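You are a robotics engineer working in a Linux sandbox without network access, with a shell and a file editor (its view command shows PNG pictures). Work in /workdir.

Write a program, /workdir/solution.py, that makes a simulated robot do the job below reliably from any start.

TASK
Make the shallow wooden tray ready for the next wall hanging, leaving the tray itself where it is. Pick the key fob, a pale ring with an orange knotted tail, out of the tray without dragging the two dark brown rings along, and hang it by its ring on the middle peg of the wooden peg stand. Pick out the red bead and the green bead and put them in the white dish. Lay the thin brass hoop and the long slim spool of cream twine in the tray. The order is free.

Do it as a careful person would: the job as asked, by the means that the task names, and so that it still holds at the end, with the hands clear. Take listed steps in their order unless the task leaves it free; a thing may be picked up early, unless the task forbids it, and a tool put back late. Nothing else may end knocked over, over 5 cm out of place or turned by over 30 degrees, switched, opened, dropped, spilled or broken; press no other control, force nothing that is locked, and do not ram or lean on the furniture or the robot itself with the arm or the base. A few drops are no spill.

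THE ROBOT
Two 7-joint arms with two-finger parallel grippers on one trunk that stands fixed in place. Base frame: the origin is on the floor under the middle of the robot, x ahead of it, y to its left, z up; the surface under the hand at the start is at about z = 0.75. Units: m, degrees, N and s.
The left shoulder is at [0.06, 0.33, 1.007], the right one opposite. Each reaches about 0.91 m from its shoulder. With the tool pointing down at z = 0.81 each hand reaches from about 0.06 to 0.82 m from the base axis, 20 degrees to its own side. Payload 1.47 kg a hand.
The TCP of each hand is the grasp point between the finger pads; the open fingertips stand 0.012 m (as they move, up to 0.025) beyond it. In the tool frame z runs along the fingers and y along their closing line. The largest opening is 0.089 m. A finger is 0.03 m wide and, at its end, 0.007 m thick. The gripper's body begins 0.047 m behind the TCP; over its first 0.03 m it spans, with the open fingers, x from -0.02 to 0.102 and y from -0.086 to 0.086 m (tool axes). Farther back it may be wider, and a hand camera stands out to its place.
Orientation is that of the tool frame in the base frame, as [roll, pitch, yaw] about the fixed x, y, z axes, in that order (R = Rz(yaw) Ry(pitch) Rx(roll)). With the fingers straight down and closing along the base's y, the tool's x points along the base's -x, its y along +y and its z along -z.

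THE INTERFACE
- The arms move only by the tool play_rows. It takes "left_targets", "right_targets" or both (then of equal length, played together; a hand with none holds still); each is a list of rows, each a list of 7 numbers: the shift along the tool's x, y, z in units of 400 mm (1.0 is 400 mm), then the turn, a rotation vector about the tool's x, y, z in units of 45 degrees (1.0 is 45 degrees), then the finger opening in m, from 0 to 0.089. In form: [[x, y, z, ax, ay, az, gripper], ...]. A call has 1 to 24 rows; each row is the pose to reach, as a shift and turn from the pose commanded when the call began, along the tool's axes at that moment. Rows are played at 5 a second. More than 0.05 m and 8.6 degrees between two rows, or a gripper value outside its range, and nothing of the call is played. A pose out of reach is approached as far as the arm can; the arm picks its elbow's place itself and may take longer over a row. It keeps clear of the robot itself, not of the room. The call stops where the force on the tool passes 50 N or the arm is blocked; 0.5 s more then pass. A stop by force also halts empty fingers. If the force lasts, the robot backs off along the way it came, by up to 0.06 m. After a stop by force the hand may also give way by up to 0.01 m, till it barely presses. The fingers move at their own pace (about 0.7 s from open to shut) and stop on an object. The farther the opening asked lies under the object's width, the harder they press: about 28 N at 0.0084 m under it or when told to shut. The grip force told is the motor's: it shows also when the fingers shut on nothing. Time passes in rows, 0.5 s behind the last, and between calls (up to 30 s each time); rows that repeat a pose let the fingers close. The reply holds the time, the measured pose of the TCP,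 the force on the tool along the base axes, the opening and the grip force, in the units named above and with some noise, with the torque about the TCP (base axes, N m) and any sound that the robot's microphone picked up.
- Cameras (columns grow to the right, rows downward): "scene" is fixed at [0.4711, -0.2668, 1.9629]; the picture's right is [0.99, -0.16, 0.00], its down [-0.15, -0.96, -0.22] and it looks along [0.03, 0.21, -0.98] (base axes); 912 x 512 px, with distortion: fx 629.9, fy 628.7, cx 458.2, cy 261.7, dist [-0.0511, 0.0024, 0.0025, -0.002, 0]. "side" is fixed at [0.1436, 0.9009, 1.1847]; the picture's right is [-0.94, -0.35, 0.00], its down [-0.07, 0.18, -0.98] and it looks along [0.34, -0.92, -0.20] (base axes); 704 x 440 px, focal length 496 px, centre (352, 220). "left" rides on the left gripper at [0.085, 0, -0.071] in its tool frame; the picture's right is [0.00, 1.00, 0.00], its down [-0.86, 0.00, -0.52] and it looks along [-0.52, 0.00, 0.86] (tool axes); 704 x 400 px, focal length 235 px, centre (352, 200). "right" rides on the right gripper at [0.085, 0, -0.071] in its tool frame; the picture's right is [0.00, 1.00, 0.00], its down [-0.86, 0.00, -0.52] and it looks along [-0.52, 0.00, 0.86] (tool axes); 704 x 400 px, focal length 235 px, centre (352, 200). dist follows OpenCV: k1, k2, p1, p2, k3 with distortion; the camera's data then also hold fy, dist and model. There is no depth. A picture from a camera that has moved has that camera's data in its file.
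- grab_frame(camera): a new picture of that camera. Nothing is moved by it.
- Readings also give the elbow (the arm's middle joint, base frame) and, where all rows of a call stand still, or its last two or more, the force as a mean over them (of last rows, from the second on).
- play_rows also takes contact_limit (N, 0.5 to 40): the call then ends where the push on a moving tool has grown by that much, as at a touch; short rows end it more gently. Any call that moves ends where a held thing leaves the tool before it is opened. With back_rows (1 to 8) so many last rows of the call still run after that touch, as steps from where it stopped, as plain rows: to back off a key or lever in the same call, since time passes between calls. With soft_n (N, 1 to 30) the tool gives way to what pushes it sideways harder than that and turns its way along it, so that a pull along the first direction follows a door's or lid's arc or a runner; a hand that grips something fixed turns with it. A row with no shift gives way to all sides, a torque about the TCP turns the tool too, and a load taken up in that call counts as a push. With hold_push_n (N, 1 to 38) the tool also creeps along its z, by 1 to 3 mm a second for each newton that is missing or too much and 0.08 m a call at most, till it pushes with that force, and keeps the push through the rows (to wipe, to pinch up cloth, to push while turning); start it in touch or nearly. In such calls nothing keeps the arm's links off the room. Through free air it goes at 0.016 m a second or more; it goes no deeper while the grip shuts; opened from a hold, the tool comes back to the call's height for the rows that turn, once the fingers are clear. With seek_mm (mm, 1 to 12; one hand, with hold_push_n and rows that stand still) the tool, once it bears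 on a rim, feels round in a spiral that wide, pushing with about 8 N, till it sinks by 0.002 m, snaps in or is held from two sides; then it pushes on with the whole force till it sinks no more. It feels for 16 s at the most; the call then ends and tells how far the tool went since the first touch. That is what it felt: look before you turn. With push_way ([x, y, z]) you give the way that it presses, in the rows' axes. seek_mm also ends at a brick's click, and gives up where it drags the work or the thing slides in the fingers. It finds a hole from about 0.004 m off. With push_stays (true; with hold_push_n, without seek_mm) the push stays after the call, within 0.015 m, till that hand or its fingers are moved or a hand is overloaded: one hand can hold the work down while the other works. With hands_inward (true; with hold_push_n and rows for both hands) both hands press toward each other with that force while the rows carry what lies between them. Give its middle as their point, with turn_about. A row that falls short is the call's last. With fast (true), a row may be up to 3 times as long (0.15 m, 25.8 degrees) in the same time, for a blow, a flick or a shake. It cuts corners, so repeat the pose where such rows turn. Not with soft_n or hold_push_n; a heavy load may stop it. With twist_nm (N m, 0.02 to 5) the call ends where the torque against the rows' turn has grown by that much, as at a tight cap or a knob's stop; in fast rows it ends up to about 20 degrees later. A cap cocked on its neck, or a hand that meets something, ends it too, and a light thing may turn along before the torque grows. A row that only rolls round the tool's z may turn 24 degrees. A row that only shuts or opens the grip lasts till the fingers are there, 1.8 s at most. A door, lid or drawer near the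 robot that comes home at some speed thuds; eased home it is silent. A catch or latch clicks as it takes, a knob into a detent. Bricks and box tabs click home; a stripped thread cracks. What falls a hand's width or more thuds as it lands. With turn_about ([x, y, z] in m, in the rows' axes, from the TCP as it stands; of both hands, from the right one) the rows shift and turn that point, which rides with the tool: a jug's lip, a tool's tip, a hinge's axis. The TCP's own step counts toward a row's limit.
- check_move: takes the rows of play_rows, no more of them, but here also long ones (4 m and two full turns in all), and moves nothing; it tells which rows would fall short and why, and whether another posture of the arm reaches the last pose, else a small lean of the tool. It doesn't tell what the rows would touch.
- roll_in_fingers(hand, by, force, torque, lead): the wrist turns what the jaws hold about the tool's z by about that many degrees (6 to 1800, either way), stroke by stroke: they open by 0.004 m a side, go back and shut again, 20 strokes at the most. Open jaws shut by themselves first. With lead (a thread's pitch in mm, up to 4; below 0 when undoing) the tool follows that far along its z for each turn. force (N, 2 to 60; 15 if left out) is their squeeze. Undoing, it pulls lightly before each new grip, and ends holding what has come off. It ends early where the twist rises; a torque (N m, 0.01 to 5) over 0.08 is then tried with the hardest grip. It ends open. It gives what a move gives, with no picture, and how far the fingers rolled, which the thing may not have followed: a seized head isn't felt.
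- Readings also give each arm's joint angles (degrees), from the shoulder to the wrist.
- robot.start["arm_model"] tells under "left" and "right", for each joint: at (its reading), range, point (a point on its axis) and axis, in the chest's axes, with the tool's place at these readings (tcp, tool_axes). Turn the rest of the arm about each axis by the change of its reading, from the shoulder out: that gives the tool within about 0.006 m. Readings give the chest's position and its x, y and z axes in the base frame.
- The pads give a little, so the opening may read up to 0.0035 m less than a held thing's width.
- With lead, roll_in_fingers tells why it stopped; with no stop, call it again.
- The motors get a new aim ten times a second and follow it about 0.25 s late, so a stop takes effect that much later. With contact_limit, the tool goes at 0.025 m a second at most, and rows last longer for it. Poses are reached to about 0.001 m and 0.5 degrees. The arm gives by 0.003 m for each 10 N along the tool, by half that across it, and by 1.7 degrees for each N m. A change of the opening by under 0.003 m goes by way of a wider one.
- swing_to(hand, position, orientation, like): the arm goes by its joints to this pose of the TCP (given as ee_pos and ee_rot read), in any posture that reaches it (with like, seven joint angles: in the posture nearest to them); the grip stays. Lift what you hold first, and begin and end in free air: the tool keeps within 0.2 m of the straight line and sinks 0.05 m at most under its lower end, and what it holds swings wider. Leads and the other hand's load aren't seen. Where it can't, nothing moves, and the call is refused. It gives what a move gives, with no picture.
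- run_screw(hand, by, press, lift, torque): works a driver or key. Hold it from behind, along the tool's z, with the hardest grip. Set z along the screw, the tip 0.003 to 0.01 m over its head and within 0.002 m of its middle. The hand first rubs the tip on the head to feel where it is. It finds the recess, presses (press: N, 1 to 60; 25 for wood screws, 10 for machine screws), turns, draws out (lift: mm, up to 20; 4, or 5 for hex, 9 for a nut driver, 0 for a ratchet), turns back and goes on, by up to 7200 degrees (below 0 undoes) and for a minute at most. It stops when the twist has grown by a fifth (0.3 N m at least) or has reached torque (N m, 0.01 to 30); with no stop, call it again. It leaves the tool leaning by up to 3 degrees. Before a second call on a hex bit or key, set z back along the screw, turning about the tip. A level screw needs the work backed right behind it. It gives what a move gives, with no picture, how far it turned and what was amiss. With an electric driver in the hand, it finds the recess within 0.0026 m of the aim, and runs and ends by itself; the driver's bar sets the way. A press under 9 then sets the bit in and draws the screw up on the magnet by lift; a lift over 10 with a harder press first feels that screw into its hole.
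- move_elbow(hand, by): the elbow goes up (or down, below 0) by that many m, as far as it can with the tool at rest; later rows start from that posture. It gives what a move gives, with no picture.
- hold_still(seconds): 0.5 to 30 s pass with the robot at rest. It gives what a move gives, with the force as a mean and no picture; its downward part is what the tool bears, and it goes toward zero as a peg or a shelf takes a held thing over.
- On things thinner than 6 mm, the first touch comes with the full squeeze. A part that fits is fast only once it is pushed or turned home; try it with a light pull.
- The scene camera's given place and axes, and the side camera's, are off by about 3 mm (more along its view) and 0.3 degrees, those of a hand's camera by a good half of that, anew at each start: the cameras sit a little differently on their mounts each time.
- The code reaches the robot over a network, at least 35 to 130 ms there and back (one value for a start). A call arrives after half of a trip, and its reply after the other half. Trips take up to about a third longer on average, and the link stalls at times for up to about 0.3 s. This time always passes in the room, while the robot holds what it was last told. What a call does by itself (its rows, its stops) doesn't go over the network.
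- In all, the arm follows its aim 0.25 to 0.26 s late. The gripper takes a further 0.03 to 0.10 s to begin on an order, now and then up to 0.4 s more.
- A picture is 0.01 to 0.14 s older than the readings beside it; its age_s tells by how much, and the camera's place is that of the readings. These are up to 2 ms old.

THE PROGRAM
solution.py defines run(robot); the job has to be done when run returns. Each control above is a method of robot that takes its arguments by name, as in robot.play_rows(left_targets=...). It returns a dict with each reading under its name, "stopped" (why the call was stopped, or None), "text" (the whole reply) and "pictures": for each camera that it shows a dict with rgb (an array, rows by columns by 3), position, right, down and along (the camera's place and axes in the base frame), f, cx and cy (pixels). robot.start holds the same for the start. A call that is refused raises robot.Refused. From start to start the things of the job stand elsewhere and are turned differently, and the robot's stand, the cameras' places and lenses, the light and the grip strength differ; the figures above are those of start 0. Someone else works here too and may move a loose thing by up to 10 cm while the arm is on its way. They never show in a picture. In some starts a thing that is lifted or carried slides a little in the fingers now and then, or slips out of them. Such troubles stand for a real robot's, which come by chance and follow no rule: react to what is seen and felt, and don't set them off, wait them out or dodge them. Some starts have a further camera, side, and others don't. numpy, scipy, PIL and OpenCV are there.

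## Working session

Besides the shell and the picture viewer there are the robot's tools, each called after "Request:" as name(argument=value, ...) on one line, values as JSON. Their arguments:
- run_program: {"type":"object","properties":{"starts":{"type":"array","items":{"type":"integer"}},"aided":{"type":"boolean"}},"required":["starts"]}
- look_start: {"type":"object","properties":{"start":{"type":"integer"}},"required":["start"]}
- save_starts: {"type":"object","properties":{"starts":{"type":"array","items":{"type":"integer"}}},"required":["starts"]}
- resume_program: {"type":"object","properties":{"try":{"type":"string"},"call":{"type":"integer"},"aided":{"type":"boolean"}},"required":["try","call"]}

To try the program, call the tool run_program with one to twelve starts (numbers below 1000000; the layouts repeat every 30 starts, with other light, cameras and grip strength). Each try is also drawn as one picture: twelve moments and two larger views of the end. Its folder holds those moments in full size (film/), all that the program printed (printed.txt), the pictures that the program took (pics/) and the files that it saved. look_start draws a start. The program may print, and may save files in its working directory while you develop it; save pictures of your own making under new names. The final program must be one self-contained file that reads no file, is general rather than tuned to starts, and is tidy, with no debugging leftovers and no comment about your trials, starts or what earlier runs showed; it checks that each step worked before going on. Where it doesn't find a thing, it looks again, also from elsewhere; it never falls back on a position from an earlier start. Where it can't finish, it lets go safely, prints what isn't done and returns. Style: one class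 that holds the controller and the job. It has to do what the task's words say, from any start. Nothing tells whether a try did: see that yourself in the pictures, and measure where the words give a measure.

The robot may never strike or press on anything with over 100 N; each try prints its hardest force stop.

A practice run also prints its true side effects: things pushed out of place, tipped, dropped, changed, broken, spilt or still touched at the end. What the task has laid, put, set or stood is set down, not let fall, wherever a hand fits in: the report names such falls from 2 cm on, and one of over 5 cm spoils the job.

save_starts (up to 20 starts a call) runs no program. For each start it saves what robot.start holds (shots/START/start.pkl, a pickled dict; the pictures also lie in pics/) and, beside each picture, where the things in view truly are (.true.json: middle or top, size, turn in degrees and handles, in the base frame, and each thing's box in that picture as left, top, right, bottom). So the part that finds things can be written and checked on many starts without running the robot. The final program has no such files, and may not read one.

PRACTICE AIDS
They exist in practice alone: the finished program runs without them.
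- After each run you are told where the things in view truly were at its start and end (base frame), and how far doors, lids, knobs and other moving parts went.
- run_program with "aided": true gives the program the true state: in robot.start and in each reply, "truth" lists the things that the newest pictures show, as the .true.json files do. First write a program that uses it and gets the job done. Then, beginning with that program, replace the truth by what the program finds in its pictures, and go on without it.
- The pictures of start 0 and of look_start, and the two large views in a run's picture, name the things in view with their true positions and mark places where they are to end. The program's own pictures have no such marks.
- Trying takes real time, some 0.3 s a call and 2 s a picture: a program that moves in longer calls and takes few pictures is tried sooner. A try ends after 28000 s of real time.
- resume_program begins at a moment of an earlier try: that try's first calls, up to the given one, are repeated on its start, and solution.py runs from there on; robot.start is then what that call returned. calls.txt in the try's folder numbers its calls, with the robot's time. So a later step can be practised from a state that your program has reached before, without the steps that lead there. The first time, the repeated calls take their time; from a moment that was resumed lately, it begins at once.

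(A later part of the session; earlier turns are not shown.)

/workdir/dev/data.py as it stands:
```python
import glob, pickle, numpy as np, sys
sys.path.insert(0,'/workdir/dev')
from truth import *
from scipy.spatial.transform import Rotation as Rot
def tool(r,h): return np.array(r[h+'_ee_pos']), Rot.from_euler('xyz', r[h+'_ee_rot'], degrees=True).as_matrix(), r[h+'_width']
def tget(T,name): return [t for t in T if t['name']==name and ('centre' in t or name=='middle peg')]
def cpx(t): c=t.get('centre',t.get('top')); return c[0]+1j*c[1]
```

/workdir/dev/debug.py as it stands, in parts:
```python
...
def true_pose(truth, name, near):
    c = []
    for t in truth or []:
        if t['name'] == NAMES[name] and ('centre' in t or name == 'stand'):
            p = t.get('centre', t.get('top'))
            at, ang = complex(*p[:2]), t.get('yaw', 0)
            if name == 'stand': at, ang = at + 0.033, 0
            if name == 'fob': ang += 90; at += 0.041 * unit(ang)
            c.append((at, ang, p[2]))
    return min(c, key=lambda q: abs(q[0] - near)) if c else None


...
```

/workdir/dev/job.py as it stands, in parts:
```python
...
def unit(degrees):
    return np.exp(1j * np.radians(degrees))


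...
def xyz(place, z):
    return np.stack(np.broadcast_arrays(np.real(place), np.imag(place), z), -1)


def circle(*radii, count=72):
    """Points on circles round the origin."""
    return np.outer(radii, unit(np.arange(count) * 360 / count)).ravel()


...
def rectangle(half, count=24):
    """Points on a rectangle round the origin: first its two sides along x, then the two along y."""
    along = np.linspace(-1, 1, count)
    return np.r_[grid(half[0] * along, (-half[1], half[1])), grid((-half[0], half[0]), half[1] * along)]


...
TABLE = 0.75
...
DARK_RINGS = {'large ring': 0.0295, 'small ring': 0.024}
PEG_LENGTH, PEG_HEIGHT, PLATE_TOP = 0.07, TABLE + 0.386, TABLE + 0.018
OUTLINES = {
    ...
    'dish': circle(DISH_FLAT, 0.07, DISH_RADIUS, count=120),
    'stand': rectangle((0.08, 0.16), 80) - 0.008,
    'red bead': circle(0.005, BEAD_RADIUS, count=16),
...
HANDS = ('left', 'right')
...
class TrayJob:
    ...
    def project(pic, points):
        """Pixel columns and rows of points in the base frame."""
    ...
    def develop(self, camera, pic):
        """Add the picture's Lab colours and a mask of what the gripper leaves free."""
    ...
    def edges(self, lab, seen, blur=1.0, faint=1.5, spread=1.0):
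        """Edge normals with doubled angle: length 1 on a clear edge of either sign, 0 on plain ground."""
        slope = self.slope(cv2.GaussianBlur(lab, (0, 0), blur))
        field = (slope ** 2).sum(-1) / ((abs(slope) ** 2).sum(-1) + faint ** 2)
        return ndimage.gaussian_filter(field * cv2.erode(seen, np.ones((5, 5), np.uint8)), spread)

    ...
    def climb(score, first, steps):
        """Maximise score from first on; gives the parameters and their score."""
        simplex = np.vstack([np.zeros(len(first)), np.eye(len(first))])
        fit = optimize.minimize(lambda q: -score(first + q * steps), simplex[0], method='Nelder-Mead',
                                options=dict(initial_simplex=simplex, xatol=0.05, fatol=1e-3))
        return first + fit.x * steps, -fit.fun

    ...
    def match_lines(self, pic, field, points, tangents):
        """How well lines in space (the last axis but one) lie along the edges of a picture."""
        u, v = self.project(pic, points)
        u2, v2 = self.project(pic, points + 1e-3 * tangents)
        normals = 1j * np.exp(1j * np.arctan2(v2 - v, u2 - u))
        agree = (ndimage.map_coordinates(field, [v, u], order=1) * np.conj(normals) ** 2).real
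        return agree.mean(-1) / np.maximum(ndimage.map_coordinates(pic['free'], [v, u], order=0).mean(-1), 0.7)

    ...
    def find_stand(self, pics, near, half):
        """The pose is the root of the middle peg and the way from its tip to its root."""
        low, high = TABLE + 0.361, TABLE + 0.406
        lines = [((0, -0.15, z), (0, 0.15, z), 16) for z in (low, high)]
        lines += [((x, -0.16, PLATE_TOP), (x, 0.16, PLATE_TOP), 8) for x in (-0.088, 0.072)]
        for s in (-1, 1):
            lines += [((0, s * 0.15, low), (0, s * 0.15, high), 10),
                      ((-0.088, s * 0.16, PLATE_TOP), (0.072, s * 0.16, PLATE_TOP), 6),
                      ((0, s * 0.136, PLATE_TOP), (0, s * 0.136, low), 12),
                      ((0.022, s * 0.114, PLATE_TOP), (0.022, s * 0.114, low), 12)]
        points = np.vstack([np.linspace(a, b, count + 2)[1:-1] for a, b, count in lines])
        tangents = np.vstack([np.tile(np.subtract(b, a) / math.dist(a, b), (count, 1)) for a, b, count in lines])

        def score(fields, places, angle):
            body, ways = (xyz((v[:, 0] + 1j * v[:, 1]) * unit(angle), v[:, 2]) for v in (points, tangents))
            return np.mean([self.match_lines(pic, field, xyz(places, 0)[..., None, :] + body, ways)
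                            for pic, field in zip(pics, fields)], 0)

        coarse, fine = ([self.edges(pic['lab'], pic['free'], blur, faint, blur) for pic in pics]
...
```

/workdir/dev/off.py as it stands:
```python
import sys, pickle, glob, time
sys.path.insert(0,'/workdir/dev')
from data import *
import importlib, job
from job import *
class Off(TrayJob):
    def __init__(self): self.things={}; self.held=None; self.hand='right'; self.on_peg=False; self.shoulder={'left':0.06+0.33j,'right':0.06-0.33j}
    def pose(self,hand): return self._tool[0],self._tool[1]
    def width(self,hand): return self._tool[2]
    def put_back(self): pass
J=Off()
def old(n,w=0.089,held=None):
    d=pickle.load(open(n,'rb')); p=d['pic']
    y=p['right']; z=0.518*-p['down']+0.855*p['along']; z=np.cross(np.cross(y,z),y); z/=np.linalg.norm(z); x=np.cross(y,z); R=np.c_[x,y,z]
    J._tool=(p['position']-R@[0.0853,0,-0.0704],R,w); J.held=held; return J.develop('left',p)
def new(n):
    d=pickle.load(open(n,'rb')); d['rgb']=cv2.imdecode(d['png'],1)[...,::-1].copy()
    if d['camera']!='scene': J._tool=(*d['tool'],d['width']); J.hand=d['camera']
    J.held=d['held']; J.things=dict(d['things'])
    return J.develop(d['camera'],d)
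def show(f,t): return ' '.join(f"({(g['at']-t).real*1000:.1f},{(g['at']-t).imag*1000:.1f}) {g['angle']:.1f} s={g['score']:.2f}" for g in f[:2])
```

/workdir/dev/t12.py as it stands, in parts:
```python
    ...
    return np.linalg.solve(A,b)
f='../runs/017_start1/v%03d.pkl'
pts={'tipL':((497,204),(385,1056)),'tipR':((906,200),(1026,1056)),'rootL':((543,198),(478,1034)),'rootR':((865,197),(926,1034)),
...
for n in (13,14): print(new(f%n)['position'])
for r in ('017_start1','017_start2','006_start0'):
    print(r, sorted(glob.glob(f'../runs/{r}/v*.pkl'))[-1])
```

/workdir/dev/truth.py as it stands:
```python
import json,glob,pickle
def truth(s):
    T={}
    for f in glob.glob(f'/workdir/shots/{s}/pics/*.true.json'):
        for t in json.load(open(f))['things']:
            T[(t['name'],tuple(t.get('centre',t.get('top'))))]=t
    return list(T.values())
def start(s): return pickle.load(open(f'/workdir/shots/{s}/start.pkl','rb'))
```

```bash
cd /workdir/dev; cat > t13.py <<'EOF'
from off import *
import debug_names
from debug_names import true_pose
S=[('017_start1',n) for n in (13,14,15,16,17,18,19,55)]+[('017_start2',n) for n in (13,14,15,60)]
pics=[]
for r,n in S:
    p=new(f'../runs/{r}/v{n:03d}.pkl'); t=true_pose(p['truth'],'stand',0.7)[0]
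    pics.append((p,t,[J.edges(p['lab'],p['free'],b,f,b) for b,f in ((2.0,0.7),(1.0,1.5),(0.7,1.5))]))
def sc(lines,k):
    pts=np.vstack([np.linspace(a,b,22)[1:-1] for a,b in lines]); tan=np.vstack([np.tile(np.subtract(b,a)/math.dist(a,b),(20,1)) for a,b in lines])
    return np.mean([J.match_lines(p,F[k],xyz(t,0.75)+pts,tan) for p,t,F in pics])
def fit(make,first):
    q=np.array(first,float)
    for k in range(3): q,v=J.climb(lambda q: sc(make(q/1000),k),q,np.ones(len(q))*2)
    print(np.round(q,1),round(v,3))
for first in ([0,150,361,406],[5,150,360,405],[2,146,360,405]):
    fit(lambda q:[((q[0],-0.14,z),(q[0],0.14,z)) for z in q[2:4]]+[((q[0],s*q[1],q[2]),(q[0],s*q[1],q[3])) for s in (-1,1)],first)
for first in ([0,136],[5,136],[0,133],[10,136]): fit(lambda q:[((q[0],s*q[1],0.03),(q[0],s*q[1],0.35)) for s in (-1,1)],first)
for first in ([22,114],[25,114],[0,114],[5,114]): fit(lambda q:[((q[0],s*q[1],0.03),(q[0],s*q[1],0.35)) for s in (-1,1)],first)
def ring(q,k):
    c=circle(q[3],count=24); P=np.vstack([np.c_[np.full(24,q[0]),y+c.real,q[2]+c.imag] for y in (-q[1],q[1])]); T=np.tile(np.c_[0*c.real,-c.imag,c.real]/q[3],(2,1))
    return np.mean([J.match_lines(p,F[k],xyz(t,0.75)+P,T) for p,t,F in pics])
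for first in ([-68,98,388,5],[-66,100,386,5]):
    q=np.array(first,float)
    for k in (1,2): q,v=J.climb(lambda q: ring(q/1000,k),q,np.ones(4))
    print('tip',np.round(q,1),v)
EOF
sed -n '/^NAMES/,/^class Debug/p' debug.py | head -n -1 | sed '1i from job import *' > debug_names.py; python3 t13.py
```

```text
[  6.2 150.4 360.7 404.5] 0.728
[  6.1 150.3 360.8 404.5] 0.728
[  6.  150.2 360.8 404.5] 0.728
[  2.1 135.6] 0.601
[  2.1 135.6] 0.601
[  2.1 135.6] 0.601
[  2.2 135.7] 0.601
[ 59.3 136.3] 0.602
[ 59.3 136.3] 0.602
[ 59.3 136.5] 0.602
[ 59.3 136.4] 0.602
tip [-66.6 100.8 387.9   3.6] 0.27947092788247196
tip [-66.6 100.7 387.9   3.6] 0.27950344193666943
```

```bash
cd /workdir/dev; cat > t14.py <<'EOF'
from off import *
from debug_names import true_pose
S=[('017_start1',n) for n in (13,14,15,16,17,18,19,55)]+[('017_start2',n) for n in (13,14,15,60)]
def model(inner=True,pegs=True):
    low, high = TABLE + 0.3605, TABLE + 0.4045
    lines = [((0, -0.15, z), (0, 0.15, z), 16) for z in (low, high)]
    lines += [((x, -0.16, PLATE_TOP), (x, 0.16, PLATE_TOP), 8) for x in (-0.094, 0.066)]
    for s in (-1, 1):
        lines += [((0, s * 0.15, low), (0, s * 0.15, high), 10),
                  ((-0.094, s * 0.16, PLATE_TOP), (0.066, s * 0.16, PLATE_TOP), 6),
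                  ((-0.004, s * 0.135, PLATE_TOP), (-0.004, s * 0.135, low), 12)]
        if inner: lines+=[((0.016, s * 0.115, PLATE_TOP), (0.016, s * 0.115, low), 12)]
        if pegs: lines+=[((0,s*0.1,TABLE+0.3825+d),(-0.072,s*0.1,TABLE+0.388+d),6) for d in (-0.005,0.005)]
    return lines
if __name__=='__main__':
  ims=[]
  for r,n in (S[1],S[6]):
    pic=new(f'../runs/{r}/v{n:03d}.pkl'); at=true_pose(pic['truth'],'stand',0.7)[0]+0.006
    im=cv2.resize(pic['rgb'][...,::-1],None,fx=3,fy=3,interpolation=cv2.INTER_CUBIC)
    for a,b,c in model():
        v=np.linspace(a,b,20); P=xyz(at+(v[:,0]+1j*v[:,1]),v[:,2]); u,w=J.project(pic,P)
        for x,y in zip(u,w): cv2.circle(im,(int(3*x+1.5),int(3*y+1.5)),1,(255,0,0),-1)
    ims.append(im[100:900,400:1700])
  cv2.imwrite('m1.png',np.vstack(ims))
EOF
python3 t14.py
```

```text
(no output)
```

View /workdir/dev/m1.png

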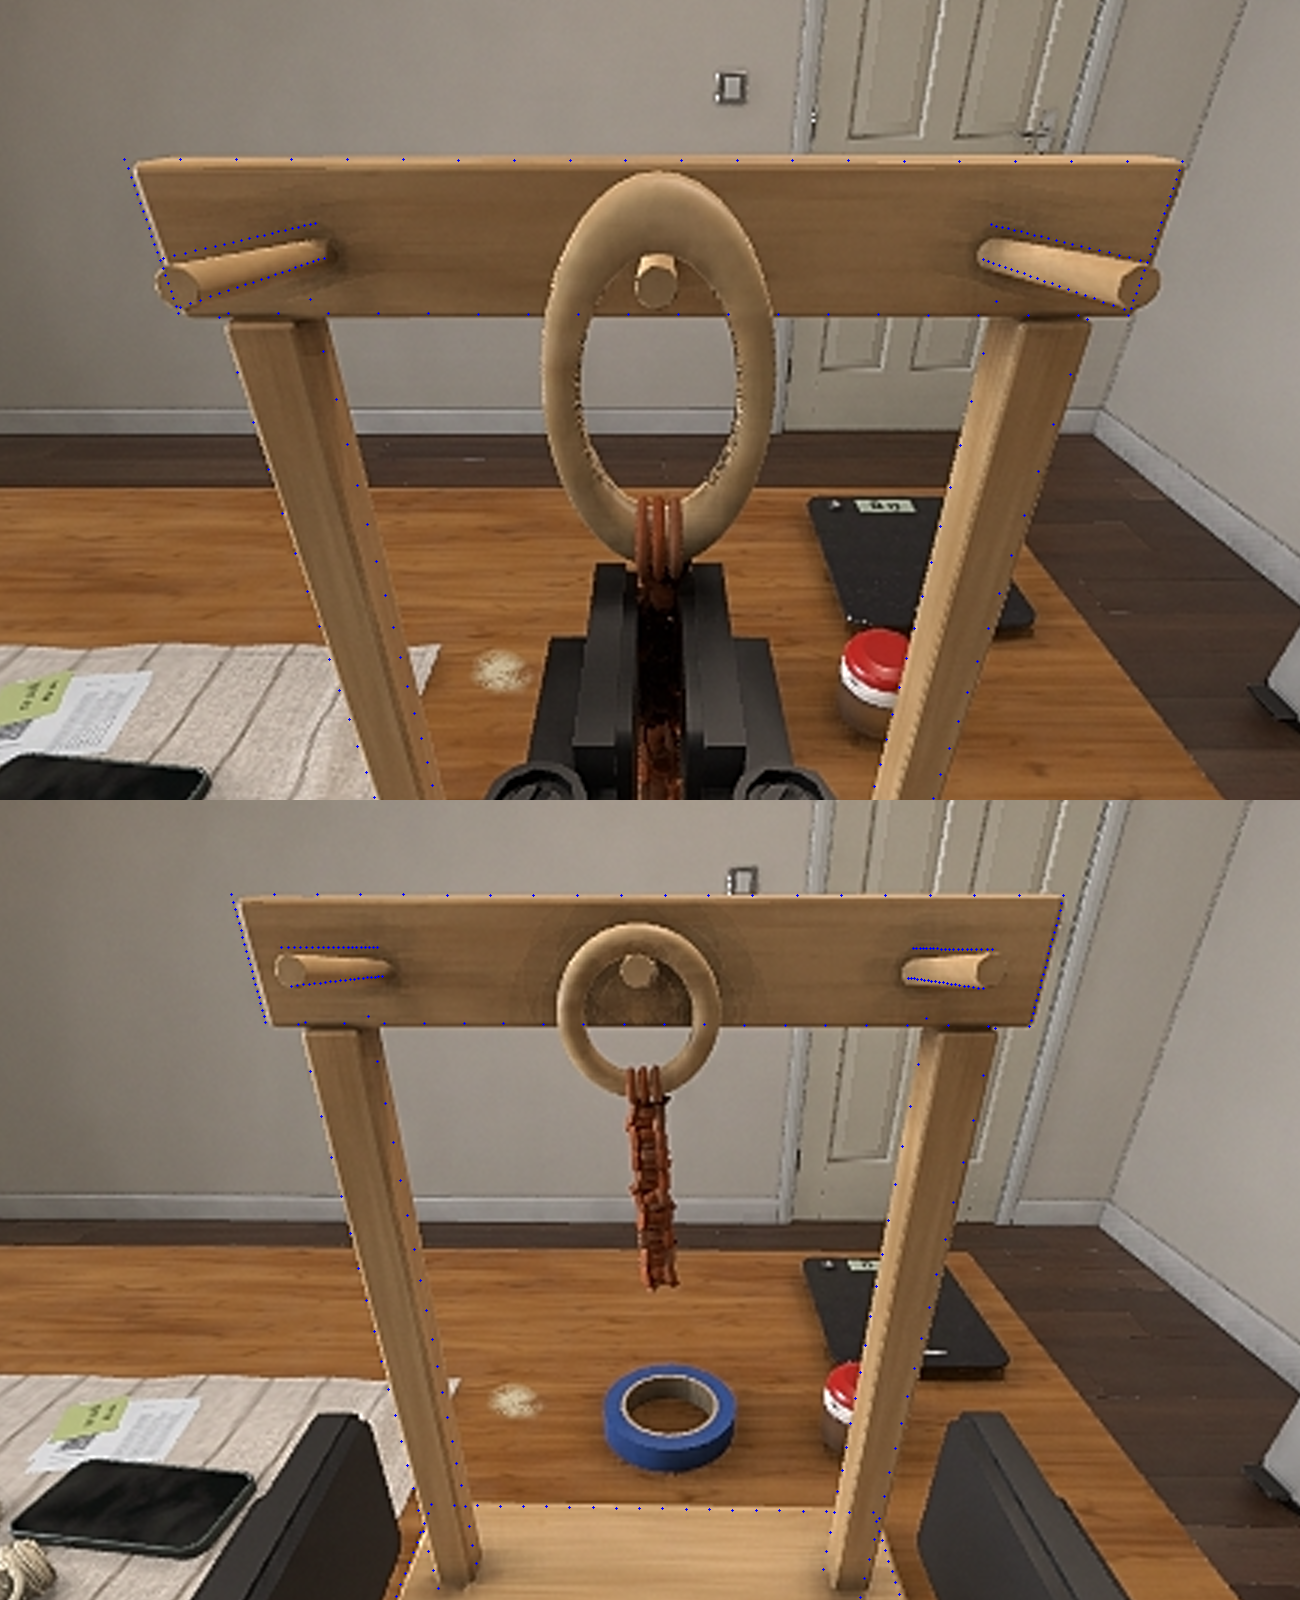

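```bash
cd /workdir/dev; python3 - <<'EOF'
import re
s=open('job.py').read()
old=s[s.index("        low, high = TABLE + 0.361"):s.index("        points = np.vstack([np.linspace(a, b, count + 2)")]
new='''        low, high, root = TABLE + 0.3605, TABLE + 0.4045, PEG_HEIGHT - 0.008
        lines = [((0, -0.15, z), (0, 0.15, z), 16) for z in (low, high)]
        lines += [((x, -0.16, PLATE_TOP), (x, 0.16, PLATE_TOP), 8) for x in (-0.094, 0.066)]
        for s in (-1, 1):
            lines += [((0, s * 0.15, low), (0, s * 0.15, high), 10),
                      ((-0.094, s * 0.16, PLATE_TOP), (0.066, s * 0.16, PLATE_TOP), 6),
                      ((-0.004, s * 0.135, PLATE_TOP), (-0.004, s * 0.135, low), 12),
                      ((0.016, s * 0.115, PLATE_TOP), (0.016, s * 0.115, low), 12)]
            lines += [((0, s * 0.1, root + edge), (-PEG_LENGTH, s * 0.1, PEG_HEIGHT + edge), 4) for edge in (-0.005, 0.005)]
'''
s=s.replace(old,new)
s=s.replace("PEG_LENGTH, PEG_HEIGHT, PLATE_TOP = 0.07, TABLE + 0.386, TABLE + 0.018","PEG_LENGTH, PEG_HEIGHT, PLATE_TOP = 0.072, TABLE + 0.387, TABLE + 0.018")
s=s.replace("rectangle((0.08, 0.16), 80) - 0.008","rectangle((0.08, 0.16), 80) - 0.014")
open('job.py','w').write(s)
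s=open('debug.py').read().replace("at + 0.033, 0","at + 0.039, 0"); open('debug.py','w').write(s)
EOF
sed -n '/^NAMES/,/^class Debug/p' debug.py | head -n -1 | sed '1i from job import *' > debug_names.py
cat > t15.py <<'EOF'
from off import *
from debug_names import true_pose
S=[('017_start1',n) for n in (13,14,15,16,17,18,19,55)]+[('017_start2',n) for n in (13,14,15,60)]
for r,n in S:
    pic=new(f'../runs/{r}/v{n:03d}.pkl'); at=true_pose(pic['truth'],'stand',0.7)[0]
    f=J.find_stand([pic],at+0.004-0.005j,0.02)
    tip=(f[0]['at']-PEG_LENGTH*unit(f[0]['angle'])-(at-PEG_LENGTH))*1000
    print(r,n,show(f,at),f'tip {tip:.1f}')
for s in range(0,12):
    st=start(s); T=truth(s); pics=[]
    for h in HANDS:
        J._tool=tool(st,h); J.held=None; pics.append(J.develop(h,st['pictures'][h]))
    at=cpx(tget(T,'middle peg')[0])+0.039
    print(s,show(J.find_stand(pics,0.7+0j,0.36),at))
EOF
python3 t15.py
```

```text
017_start1 13 (0.7,-0.7) -0.8 s=0.74 (0.7,-0.6) -0.9 s=0.74 tip 0.7+0.3j
017_start1 14 (0.3,-2.4) 0.4 s=0.62 (0.3,-2.3) 0.4 s=0.62 tip 0.3-3.0j
017_start1 15 (1.8,-2.0) 0.1 s=0.72 (1.8,-1.9) 0.1 s=0.72 tip 1.8-2.1j
017_start1 16 (0.4,-3.7) 1.4 s=0.65 (0.4,-3.7) 1.4 s=0.65 tip 0.4-5.4j
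017_start1 17 (1.2,-1.9) 0.3 s=0.72 (1.2,-1.9) 0.3 s=0.72 tip 1.2-2.3j
017_start1 18 (0.1,-2.8) 0.9 s=0.66 (0.1,-2.8) 0.8 s=0.66 tip 0.1-3.9j
017_start1 19 (1.8,-3.4) 1.4 s=0.70 (1.9,-3.5) 1.5 s=0.70 tip 1.8-5.2j
017_start1 55 (1.6,-3.8) 1.6 s=0.69 (1.4,-3.7) 1.7 s=0.69 tip 1.6-5.8j
017_start2 13 (0.9,-0.2) -0.9 s=0.70 (0.9,-0.2) -0.9 s=0.70 tip 0.9+0.9j
017_start2 14 (-0.8,-0.8) -0.1 s=0.61 (-0.8,-0.7) -0.2 s=0.61 tip -0.8-0.7j
017_start2 15 (1.8,-1.0) 0.1 s=0.66 (1.9,-1.0) 0.1 s=0.66 tip 1.8-1.2j
017_start2 60 (1.9,-1.8) 1.0 s=0.64 (1.9,-1.8) 1.0 s=0.64 tip 1.9-3.1j
0 (2.4,-3.0) 0.3 s=0.41 (2.4,-3.0) 0.3 s=0.41
1 (0.7,1.5) -0.1 s=0.46 (0.7,1.5) -0.1 s=0.46
2 (3.6,-3.2) -0.7 s=0.41 (3.6,-3.2) -0.7 s=0.41
3 (6.6,2.2) -0.3 s=0.36 (6.7,2.3) -0.2 s=0.36
4 (0.7,-1.4) 0.3 s=0.52 (0.8,-1.4) 0.3 s=0.52
5 (2.9,4.2) -1.2 s=0.38 (2.9,4.2) -1.3 s=0.38
6 (4.7,-4.4) -0.4 s=0.36 (4.6,-4.4) -0.4 s=0.36
7 (1.8,0.3) -1.5 s=0.35 (1.7,0.3) -1.6 s=0.35
8 (3.5,4.3) -1.2 s=0.40 (3.6,4.3) -1.1 s=0.40
9 (3.3,3.5) -1.0 s=0.34 (3.2,3.5) -1.1 s=0.34
10 (3.7,2.4) -0.9 s=0.37 (3.6,2.4) -0.9 s=0.37
11 (1.9,2.1) -0.5 s=0.35 (1.8,2.1) -0.5 s=0.35
```

```bash
cd /workdir/dev; python3 - <<'EOF'
s=open('job.py').read()
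old="        points = np.vstack([np.linspace(a, b, count + 2)"
new='''        tip = [(-PEG_LENGTH, rim.real, PEG_HEIGHT + rim.imag) for rim in circle(0.005, count=16)]
        lines += [(a, b, 1) for a, b in zip(tip, tip[1:] + tip)]
'''
s=s.replace(old,new+old)
open('job.py','w').write(s)
EOF
python3 t15.py; python3 - <<'EOF'
import sys; sys.path.insert(0,'/workdir/dev')
from data import *
print([tget(truth(s),'peg stand')[0]['yaw'] for s in range(40)])
EOF
```

```text
017_start1 13 (0.5,-1.0) -0.5 s=0.65 (0.5,-1.0) -0.5 s=0.65 tip 0.5-0.4j
017_start1 14 (-0.0,-1.3) -0.2 s=0.61 (-0.1,-1.3) -0.2 s=0.61 tip -0.0-1.0j
017_start1 15 (1.7,-2.9) 1.1 s=0.62 (1.7,-2.8) 1.0 s=0.62 tip 1.7-4.2j
017_start1 16 (0.5,-2.0) 0.4 s=0.61 (0.4,-2.0) 0.5 s=0.61 tip 0.5-2.5j
017_start1 17 (1.0,-2.0) 0.4 s=0.63 (1.0,-2.0) 0.4 s=0.63 tip 1.0-2.5j
017_start1 18 (0.1,-2.0) 0.3 s=0.61 (0.1,-2.0) 0.3 s=0.61 tip 0.1-2.4j
017_start1 19 (1.7,-1.3) -0.4 s=0.69 (1.8,-1.3) -0.3 s=0.69 tip 1.7-0.8j
017_start1 55 (1.6,-1.3) -0.6 s=0.68 (1.6,-1.3) -0.6 s=0.68 tip 1.6-0.6j
017_start2 13 (1.1,-0.5) -0.6 s=0.60 (1.1,-0.5) -0.6 s=0.60 tip 1.1+0.3j
017_start2 14 (-0.6,0.5) -1.0 s=0.57 (-0.5,0.6) -1.0 s=0.57 tip -0.6+1.8j
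017_start2 15 (2.1,-0.4) -0.3 s=0.61 (2.1,-0.4) -0.3 s=0.61 tip 2.1-0.0j
017_start2 60 (2.3,-0.8) -0.1 s=0.58 (2.4,-0.8) -0.1 s=0.58 tip 2.3-0.6j
0 (2.4,-3.0) 0.3 s=0.36 (2.4,-3.0) 0.3 s=0.36
1 (0.7,1.5) -0.1 s=0.41 (0.7,1.5) -0.1 s=0.41
2 (3.6,-3.2) -0.7 s=0.37 (3.6,-3.2) -0.7 s=0.37
3 (6.6,2.2) -0.3 s=0.32 (6.7,2.3) -0.2 s=0.32
4 (0.8,-0.1) 0.0 s=0.47 (0.8,-0.0) 0.1 s=0.47
5 (2.9,4.2) -1.2 s=0.34 (2.9,4.2) -1.3 s=0.34
6 (4.4,-4.5) -0.5 s=0.33 (4.4,-4.4) -0.5 s=0.33
7 (3.5,-0.3) -1.2 s=0.32 (3.5,-0.3) -1.2 s=0.32
8 (7.7,3.6) -0.7 s=0.37 (7.8,3.7) -0.6 s=0.37
9 (3.3,3.5) -1.0 s=0.30 (3.2,3.5) -1.1 s=0.30
10 (3.7,2.4) -0.9 s=0.33 (3.6,2.4) -0.9 s=0.33
11 (1.9,2.1) -0.5 s=0.31 (1.8,2.1) -0.5 s=0.31Traceback (most recent call last):
  File "<stdin>", line 3, in <module>
IndexError: list index out of range
```

```bash
cd /workdir/dev; sed -n '84,166p' ../runs/017_start1/printed.txt | cut -c1-230; python3 - <<'EOF'
import sys; sys.path.insert(0,'/workdir/dev')
from data import *
print([(tget(truth(s),'middle peg') or [{}])[0].get('yaw') for s in range(40)])
import pprint; pprint.pprint(start(0)['arm_model']['right'])
EOF
```

```text
  t=120.5 r n=2 [0.329, -0.046, 0.828, 93.986, -0.05] e=[0.4, 0.0, -0.2] w=0.0334 F=[-0.1, 0.4, -0.1] j=[-16, -2, 63, 144, 3, 37, -50]   
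  t=123.0 r n=9 [0.329, -0.045, 0.787, 93.993, -0.075] e=[-0.6, 1.0, -1.4] w=0.0334 F=[-0.4, 0.1, 0.5] j=[-14, 11, 59, 144, -19, 31, -33] {'contact_limit': 2}  
  t=124.6 r n=7 [0.329, -0.044, 0.781, 93.9, -0.1] e=[0.0, 0.8, 9.2] w=0.0334 F=[0.4, -0.4, 0.0] j=[-13, 13, 57, 144, -22, 30, -31] {'contact_limit': 2} stopped in row 5 (right hand): the force on the tool changed by as much as wa
  t=126.2 r n=5 [0.328, -0.045, 0.781, 93.95, -0.05] e=[-0.8, -0.5, 0.3] w=0.008 F=[-0.1, -0.2, 3.5] j=[-13, 13, 58, 145, -21, 30, -32]   
  t=127.6 r n=4 [0.329, -0.046, 0.828, 94.036, -0.05] e=[-0.4, -1.3, -0.9] w=0.008 F=[0.3, -0.1, 0.2] j=[-21, -3, 68, 144, 5, 37, -51]   
  t=131.2 r n=15 [0.5, -0.129, 0.827, 0.387, -0.2] e=[1.1, 0.6, -2.0] w=0.008 F=[-0.6, 0.0, -1.2] j=[-15, 19, 41, 123, -18, 44, 37]   
  t=134.9 r n=15 [0.518, -0.13, 1.088, 0.037, 89.951] e=[-0.4, -0.4, 1.0] w=0.008 F=[-0.1, -0.1, -0.4] j=[-58, -79, 73, 157, -15, -36, 84]   
  pic 13 right
    find stand in 13 half 0.13: e=(5.0,-1.6) a=0/0 s=0.67 | e=(5.0,-1.7) a=0/0 s=0.67 1.5s
    held ring [46.3  0.8 20.6] [([0.538, -0.13, 1.096], -90.0, 90)]
  t=139.1 r n=6 [0.613, -0.131, 1.09, 0.086, 90.0] e=[1.6, 0.5, 1.0] w=0.008 F=[-0.1, 0.0, 0.1] j=[-79, -77, 79, 140, -13, -40, 85]   
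  pic 14 right
    find stand in 14 half 0.02: e=(3.8,-7.1) a=3/0 s=0.57 | e=(3.9,-7.2) a=3/0 s=0.57 0.7s
    held ring [47.4  0.9 21.5] [([0.634, -0.13, 1.097], -90.0, 91)]
  t=142.1 r n=4 [0.645, -0.142, 1.088, 3.371, 89.989] e=[-0.5, 1.0, -0.6] w=0.008 F=[-0.3, -0.2, -0.8] j=[-89, -76, 82, 135, -12, -48, 84]   
  t=144.3 r n=18 [0.668, -0.14, 1.088, 3.5, 90.096] e=[-44.6, -1.3, -0.2] w=0.008 F=[-1.8, 0.7, -1.1] j=[-93, -76, 83, 130, -12, -47, 85] {'contact_limit': 2} stopped in row 8 (right hand): the force on the tool changed by as much
fob: the ring bumped against the peg.
  t=146.7 r n=9 [0.562, -0.147, 1.088, 3.45, 90.039] e=[0.4, -0.6, -0.4] w=0.008 F=[-0.3, 0.2, -0.3] j=[-73, -77, 76, 151, -14, -49, 83]   
  t=148.1 r n=4 [0.522, -0.152, 1.088, 3.371, 89.986] e=[1.2, -0.9, 0.3] w=0.008 F=[0.6, -0.3, -0.1] j=[-65, -78, 73, 159, -16, -48, 83]   
  pic 15 right
    find stand in 15 half 0.13: e=(4.6,0.6) a=-2/0 s=0.67 | e=(4.6,0.6) a=-2/0 s=0.67 1.8s
    held ring [46.5  1.1 20.7] [([0.543, -0.151, 1.095], -86.0, 91)]
  t=152.8 r n=6 [0.612, -0.123, 1.089, -1.889, 89.925] e=[-0.6, 0.9, -0.7] w=0.008 F=[0.3, 0.1, 0.2] j=[-77, -78, 79, 140, -13, -36, 87]   
  pic 16 right
    find stand in 16 half 0.02: e=(4.2,-5.6) a=3/0 s=0.59 | e=(4.2,-5.7) a=3/0 s=0.59 0.7s
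    held ring [47.8  1.  22.1] [([0.632, -0.123, 1.095], -92.0, 90)]
  t=155.8 r n=4 [0.645, -0.14, 1.088, 2.513, 90.0] e=[0.3, -0.0, 0.0] w=0.008 F=[0.2, 0.6, 0.0] j=[-88, -77, 81, 135, -12, -46, 86]   
  t=158.0 r n=18 [0.669, -0.138, 1.089, 2.4, 90.064] e=[-42.7, -1.5, 1.0] w=0.008 F=[-1.5, 0.3, 0.3] j=[-92, -76, 83, 130, -12, -45, 85] {'contact_limit': 2} stopped in row 8 (right hand): the force on the tool changed by as much 
fob: the ring bumped against the peg.
  t=160.4 r n=9 [0.562, -0.144, 1.089, 2.4, 90.032] e=[0.2, -1.8, -0.6] w=0.008 F=[0.2, -0.9, 0.1] j=[-72, -77, 76, 151, -13, -46, 83]   
  t=161.9 r n=4 [0.521, -0.147, 1.088, 2.463, 90.0] e=[-0.5, -1.0, -0.4] w=0.008 F=[-0.3, 0.1, -1.2] j=[-63, -79, 73, 159, -15, -45, 83]   
  pic 17 right
    find stand in 17 half 0.13: e=(4.0,0.9) a=-2/0 s=0.66 | e=(4.1,0.9) a=-2/0 s=0.66 1.6s
    held ring [46.5  1.1 20.3] [([0.541, -0.147, 1.094], -87.0, 91)]
  t=166.2 r n=6 [0.612, -0.122, 1.089, -1.854, 90.024] e=[0.8, 1.7, -0.7] w=0.008 F=[-0.1, 0.3, -0.6] j=[-77, -78, 80, 140, -12, -36, 86]   
  pic 18 right
    find stand in 18 half 0.02: e=(4.2,-4.0) a=2/0 s=0.58 | e=(4.2,-3.9) a=2/0 s=0.58 0.7s
    held ring [47.6  0.6 21. ] [([0.633, -0.121, 1.095], -92.0, 91)]
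  t=169.2 r n=4 [0.646, -0.136, 1.088, 1.623, 89.997] e=[-1.0, 0.2, -1.1] w=0.008 F=[-0.7, -0.8, -0.4] j=[-87, -76, 82, 135, -11, -44, 85]   
  t=173.4 r n=18 [0.713, -0.135, 1.089, 1.623, 89.996] e=[0.3, -0.2, 0.9] w=0.008 F=[0.3, 0.4, 0.0] j=[-99, -76, 85, 120, -11, -41, 85] {'contact_limit': 2}  
  t=175.6 r n=15 [0.713, -0.134, 1.078, 1.7, 90.039] e=[-0.2, 0.3, 17.1] w=0.008 F=[-0.7, 1.0, 1.1] j=[-99, -78, 86, 121, -9, -42, 85] {'contact_limit': 2} stopped in row 8 (right hand): the force on the tool changed by as much as
  t=177.2 r n=5 [0.713, -0.135, 1.078, 1.7, 90.036] e=[0.7, -1.1, 0.2] w=0.0398 F=[0.3, -0.4, 0.2] j=[-99, -78, 86, 121, -9, -42, 85]   
  t=179.9 r n=10 [0.541, -0.139, 1.076, 1.373, 90.04] e=[-0.3, 1.3, -1.3] w=0.0398 F=[0.5, -0.1, 0.0] j=[-66, -79, 78, 155, -10, -43, 83]   
  t=181.1 r n=3 [0.542, -0.139, 1.076, 1.423, 90.044] e=[-0.2, 0.8, 0.2] w=0.0887 F=[-0.6, -0.9, 0.9] j=[-66, -79, 78, 155, -10, -43, 83]   
   TRUTH pic 19 knotted key fob [0.633, -0.121, 1.095] -> [0.733, -0.131, 1.079] yaw -88.0 tilt 90
  pic 19 right
    find stand in 19 half 0.12: e=(4.1,-3.6) a=1/0 s=0.67 | e=(4.0,-3.6) a=1/0 s=0.67 1.4s
    tail 1.00
== hoop
    find hoop in left half 0.6: e=(-2.2,6.8) a=-1/-94 s=0.46 | e=(-31.3,402.0) a=-0/-94 s=0.08 0.2s
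    find hoop in right half 0.6: e=(-0.3,2.3) a=2/-94 s=0.52 | e=(-32.3,408.1) a=-1/-94 s=0.06 0.2s
  t=186.1 r n=12 [0.35, -0.327, 0.866, 0.645, 17.527] e=[0.2, -0.1, 2.6] w=0.0887 F=[0.0, 0.7, 0.8] j=[-69, -27, 50, 151, -135, -38, 126]   
  pic 20 right
    find hoop in 20 half 0.12: e=(0.2,-1.1) a=3/-94 s=0.83 | e=(-26.0,-112.6) a=2/-94 s=0.09 0.1s
  t=188.1 r n=5 [0.415, -0.27, 0.828, 2.84, -0.2] e=[-0.5, 0.0, -0.6] w=0.0198 F=[0.3, 0.7, -0.4] j=[-117, -37, 109, 121, -136, -54, 143]   
  pic 21 right
    find hoop in 21 half 0.02: e=(-0.1,-0.7) a=2/-94 s=0.88 0.1s
  t=189.3 r n=2 [0.415, -0.27, 0.828, 2.839, 0.05] e=[-0.4, -0.6, -0.6] w=0.0198 F=[0.1, -0.4, 0.5] j=[-117, -37, 109, 122, -135, -54, 143]   
  t=191.7 r n=9 [0.415, -0.271, 0.783, 2.82, 0.025] e=[1.2, -1.2, -0.1] w=0.0198 F=[-0.4, 0.7, -0.4] j=[-123, -40, 116, 124, -130, -49, 138] {'contact_limit': 2}  
  t=193.5 r n=7 [0.416, -0.271, 0.775, 2.9, -0.0] e=[0.3, -0.3, 8.3] w=0.0198 F=[-0.6, 0.1, 0.4] j=[-123, -41, 116, 124, -128, -48, 137] {'contact_limit': 2} stopped in row 6 (right hand): the force on the tool changed by as much 
  t=194.7 r n=3 [0.416, -0.271, 0.774, 2.85, -0.0] e=[0.1, -0.1, 1.4] w=0.0198 F=[-1.0, 0.1, 2.9] j=[-123, -41, 116, 124, -128, -48, 137]   
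  t=196.5 r n=5 [0.416, -0.271, 0.775, 2.875, 0.05] e=[0.5, -0.2, 0.4] w=0.0076 F=[1.3, -0.8, 4.6] j=[-124, -41, 116, 124, -128, -48, 137]   
  t=197.9 r n=4 [0.415, -0.27, 0.818, 2.839, 0.05] e=[0.2, -0.2, -0.7] w=0.0076 F=[0.3, -0.3, -0.4] j=[-118, -38, 110, 122, -134, -53, 141]   
  t=203.0 r n=11 [0.354, 0.013, 0.817, 2.82, -0.05] e=[0.1, -1.0, -2.5] w=0.0076 F=[-0.1, -0.2, -0.1] j=[-85, -69, 98, 101, -110, -78, 175]   
  pic 22 right
    find tray in 22 half 0.12: e=(0.5,-2.1) a=94/-86 s=0.66 | e=(-47.2,33.5) a=0/-86 s=0.42 1.7s
    rings ['e=(2.0,-5.4) a=-2/-86 s=0.80', 'e=(3.8,-3.9) a=-1/-86 s=0.79']
    find hoop in 22 half 0.03: e=(-0.0,2.7) a=-0/-93 s=0.60 0.0s
  t=207.8 r n=1 [0.354, 0.008, 0.817, 2.81, 0.0] e=[0.1, 0.3, -1.1] w=0.0076 F=[0.0, 1.4, 0.4] j=[-85, -68, 98, 102, -110, -78, 174]   
  t=209.7 r n=6 [0.354, 0.009, 0.788, 2.805, -0.05] e=[-0.6, 0.8, -0.6] w=0.0076 F=[0.3, 0.5, 0.0] j=[-85, -71, 101, 103, -107, -76, 174] {'contact_limit': 2}  
  t=211.3 r n=7 [0.354, 0.009, 0.781, 2.8, 0.0] e=[-0.5, -0.2, 9.0] w=0.0076 F=[0.5, -0.6, 0.2] j=[-85, -71, 101, 103, -107, -75, 173] {'contact_limit': 2} stopped in row 5 (right hand): the force on the tool changed by as much as
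  t=212.9 r n=5 [0.354, 0.008, 0.781, 2.8, -0.0] e=[0.5, -0.9, 0.2] w=0.0153 F=[-0.7, 0.3, 0.1] j=[-85, -71, 101, 103, -107, -75, 173]   
  t=214.5 r n=5 [0.355, 0.009, 0.828, 2.81, -0.0] e=[0.5, 0.8, -0.5] w=0.0153 F=[0.0, -0.8, 0.1] j=[-85, -68, 97, 101, -110, -80, 175]   
  t=216.9 r n=9 [0.298, -0.102, 0.864, 43.8, 25.0] e=[0.3, 0.4, -1.0] w=0.0888 F=[1.0, -0.3, 0.1] j=[-47, -44, 65, 157, -102, -50, 97]   
   TRUTH pic 23 brass hoop [0.357, -0.045, 0.792] -> [0.356, -0.048, 0.758] yaw -93.0 tilt 0
  pic 23 right
    find hoop in 23 half 0.12: e=(1.4,-0.2) a=1/-93 s=0.56 | e=(46.5,-12.0) a=2/-93 s=0.13 0.1s
    find tray in 23 half 0.1: e=(0.2,-0.9) a=94/-86 s=0.71 | e=(43.9,-35.9) a=4/-86 s=0.50 1.6s
    rings ['e=(2.0,-5.4) a=-2/-86 s=0.80', 'e=(-0.8,-6.6) a=-0/-86 s=0.87']
== spool
    find spool in left half 0.6: e=(28.0,52.0) a=0/-124 s=0.56 | e=(-278.0,232.0) a=0/-124 s=0.55 0.0s
    find spool in right half 0.6: e=(10.0,16.0) a=0/-124 s=0.51 | e=(-89.0,-200.0) a=0/-124 s=0.44 0.0s
  t=222.1 r n=13 [0.38, -0.44, 1.1, -0.098, 15.0] e=[-0.4, 0.4, -0.2] w=0.0888 F=[-0.6, -0.7, -0.5] j=[-101, -23, 55, 106, -150, -78, 130]   
[-90.0, -90.0, -90.0, -90.0, -90.0, -90.0, -90.0, -90.0, -90.0, -90.0, -90.0, -90.0, -90.0, -90.0, -90.0, -90.0, -90.0, -90.0, -90.0, -90.0, -90.0, -90.0, -90.0, -90.0, -90.0, -90.0, -90.0, -90.0, -90.0, -90.0, -90.0, -90.0, -90.0, -90.0, -90.0, -90.0, -90.0, -90.0, -90.0, -90.0]
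{'at': [39.7, -17.23, 2.15, 85.97, 0.75, 111.25, -137.94],
 'axis': [[0.0, 0.0, 1.0],
          [-0.6388, 0.7694, 0.0],
          [-0.2279, -0.1892, 0.9551],
          [-0.6659, 0.746, -0.0111],
          [0.6926, 0.6237, 0.3624],
          [-0.6695, 0.7428, 0.0012],
          [-0.0009, 0.0008, -1.0]],
 'point': [[0.06, -0.33, 0.0],
           [0.06, -0.33, 0.0],
           [-0.0068, -0.3854, 0.2799],
           [0.0305, -0.3519, 0.2954],
           [0.2463, -0.1564, 0.4917],
           [0.2463, -0.1564, 0.4917],
           [0.3026, -0.1055, 0.3947]],
 'range': [[-175.0, 175.0],
           [-116.0, 118.0],
           [-175.0, 175.0],
           [-3.0, 181.0],
           [-175.0, 175.0],
           [-95.0, 178.0],
           [-175.0, 175.0]],
 'slides': [False, False, False, False, False, False, False],
 'tcp': [0.3025, -0.1054, 0.2449],
 'tool_axes': [[-1.0, 0.0006, 0.0009],
               [0.0006, 1.0, 0.0008],
               [-0.0009, 0.0008, -1.0]]}
```

```bash
cd /workdir/dev; cat > fk.py <<'EOF'
from data import *
def fk(m,q):
    pts=[np.array(p,float) for p in m['point']]; ax=[np.array(a,float) for a in m['axis']]; tcp=np.array(m['tcp']); R=np.array(m['tool_axes']).T
    for i in range(7):
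        r=Rot.from_rotvec(ax[i]/np.linalg.norm(ax[i])*np.radians(q[i]-m['at'][i])).as_matrix(); o=pts[i]
        for k in range(i+1,7): pts[k]=o+r@(pts[k]-o); ax[k]=r@ax[k]
        tcp=o+r@(tcp-o); R=r@R
    c=np.array([0,0,1.007])
    return tcp+c,R,pts[3]+c,pts[5]+c
if __name__=='__main__':
    m=start(0)['arm_model']['right']
    a=np.array([-66,-79,78,155,-10,-43,83]); b=np.array([10,-43,-22,132,-13,73,-6])
    for t in np.linspace(0,1,11):
        p,R,e,w=fk(m,a+(b-a)*t); print(np.round(p,3),np.round(R[:,2],2),np.round(e,2),np.round(w,2))
EOF
python3 fk.py; grep -n "1\.1, \|^==" ../runs/017_start2/printed.txt | cut -c1-200 | head -20
```

```text
[ 0.542 -0.139  1.075] [1.   0.02 0.  ] [-0.01 -0.05  1.07] [ 0.3  -0.22  1.06]
[ 0.529 -0.137  1.156] [ 0.99 -0.05  0.09] [-0.04 -0.07  1.1 ] [ 0.28 -0.2   1.11]
[ 0.508 -0.153  1.225] [ 0.98 -0.14  0.13] [-0.08 -0.09  1.12] [ 0.26 -0.19  1.16]
[ 0.487 -0.187  1.276] [ 0.97 -0.23  0.1 ] [-0.1  -0.12  1.15] [ 0.24 -0.19  1.21]
[ 0.468 -0.232  1.304] [ 0.95 -0.3   0.  ] [-0.12 -0.16  1.17] [ 0.22 -0.21  1.25]
[ 0.454 -0.283  1.309] [ 0.93 -0.35 -0.14] [-0.13 -0.2   1.19] [ 0.2  -0.24  1.28]
[ 0.444 -0.332  1.293] [ 0.88 -0.35 -0.32] [-0.14 -0.24  1.21] [ 0.19 -0.27  1.31]
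[ 0.436 -0.374  1.258] [ 0.8  -0.3  -0.52] [-0.14 -0.28  1.22] [ 0.19 -0.31  1.33]
[ 0.425 -0.407  1.21 ] [ 0.67 -0.22 -0.71] [-0.13 -0.31  1.23] [ 0.2  -0.36  1.33]
[ 0.407 -0.429  1.157] [ 0.49 -0.11 -0.86] [-0.12 -0.35  1.25] [ 0.22 -0.4   1.33]
[ 0.382 -0.443  1.106] [ 0.28  0.   -0.96] [-0.1  -0.38  1.25] [ 0.24 -0.43  1.32]
4:  t=13.0 r n=2 [0.38, -0.44, 1.1, 0.05, 14.95] e=[0.8, -0.1, 1.0] w=0.0887 F=[0.1, -0.1, 0.6] j=[5, -42, -19, 132, -10, 73, -9]   
19:== red bead
35:  t=66.5 r n=8 [0.492, -0.072, 0.829, 30.93, 30.0] e=[-1.1, -0.0, 1.5] w=0.0239 F=[0.7, -0.1, -1.2] j=[25, 10, 0, 144, -28, -5, 23]   
38:  t=69.3 r n=5 [0.595, -0.02, 0.828, 31.015, -0.0] e=[-1.6, -1.3, 0.7] w=0.0239 F=[-0.2, 1.1, -0.5] j=[14, 39, 20, 88, -15, 56, 8]   
40:  t=73.1 r n=7 [0.596, -0.019, 0.783, 31.1, 0.1] e=[0.3, 0.8, 7.3] w=0.0239 F=[0.5, 0.4, 0.0] j=[15, 43, 19, 89, -17, 51, 9] {'contact_limit': 2} stopped in row 5 (right hand): the force on the too
41:  t=74.8 r n=5 [0.596, -0.019, 0.783, 31.1, 0.1] e=[0.0, -0.1, 0.0] w=0.0313 F=[0.3, -0.3, -0.3] j=[15, 43, 19, 89, -17, 51, 9]   
47:== green bead
67:  t=103.1 r n=7 [0.537, -0.059, 0.783, 31.1, -0.0] e=[0.3, -1.0, 7.0] w=0.0237 F=[-0.9, 0.0, -0.1] j=[-8, 38, 42, 108, -34, 47, 21] {'contact_limit': 2} stopped in row 6 (right hand): the force on 
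68:  t=104.7 r n=5 [0.537, -0.059, 0.783, 31.1, 0.0] e=[-0.1, 1.2, 0.1] w=0.0317 F=[0.9, -0.2, -1.2] j=[-8, 38, 42, 108, -34, 47, 21]   
69:  t=106.3 r n=5 [0.537, -0.059, 0.829, 30.747, -0.1] e=[1.1, -0.2, 1.7] w=0.0317 F=[-1.4, -0.2, 0.2] j=[-10, 33, 45, 107, -29, 53, 18]   
74:== fob
89:  t=131.9 r n=15 [0.521, -0.131, 1.087, -0.317, 89.872] e=[-1.1, 0.2, -1.6] w=0.0082 F=[-0.9, 0.1, 0.1] j=[-63, -90, 68, 155, -31, -40, 104]   
101:  t=150.6 r n=10 [0.541, -0.128, 1.085, -0.375, 90.037] e=[0.2, -1.1, -0.1] w=0.0402 F=[-0.2, -0.2, -0.1] j=[-67, -89, 70, 152, -27, -41, 103]   
107:== hoop
155:== spool
158:  t=213.1 r n=15 [0.38, -0.441, 1.1, 0.013, 15.05] e=[-0.5, -2.3, -0.4] w=0.0888 F=[-0.4, -0.9, 0.1] j=[-102, -23, 55, 106, -150, -78, 129]   
159:  t=216.1 l n=12 [0.667, 0.368, 0.865, 3.597, 25.0] e=[-1.1, 2.2, 0.5] w=0.0887 F=[-0.2, 0.7, 0.2] j=[33, 26, -36, 116, 37, 21, -26]   
172:  t=229.4 l n=4 [0.732, 0.306, 0.827, -29.436, 15.05] e=[-1.1, -0.8, -1.6] w=0.0396 F=[0.6, 0.5, 0.1] j=[19, 42, -24, 88, 34, 44, -50]   
194:  t=261.0 l n=7 [0.702, 0.306, 0.786, -27.865, 15.0] e=[1.1, -0.6, 1.2] w=0.0562 F=[-0.1, 0.0, -0.4] j=[21, 41, -24, 97, 38, 36, -53] {'contact_limit': 2}  
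202:  t=276.5 l n=13 [0.701, 0.306, 0.828, -27.984, 15.05] e=[-1.1, -0.6, 1.0] w=0.0381 F=[0.6, -0.4, -0.2] j=[24, 37, -28, 98, 36, 40, -51]   
```

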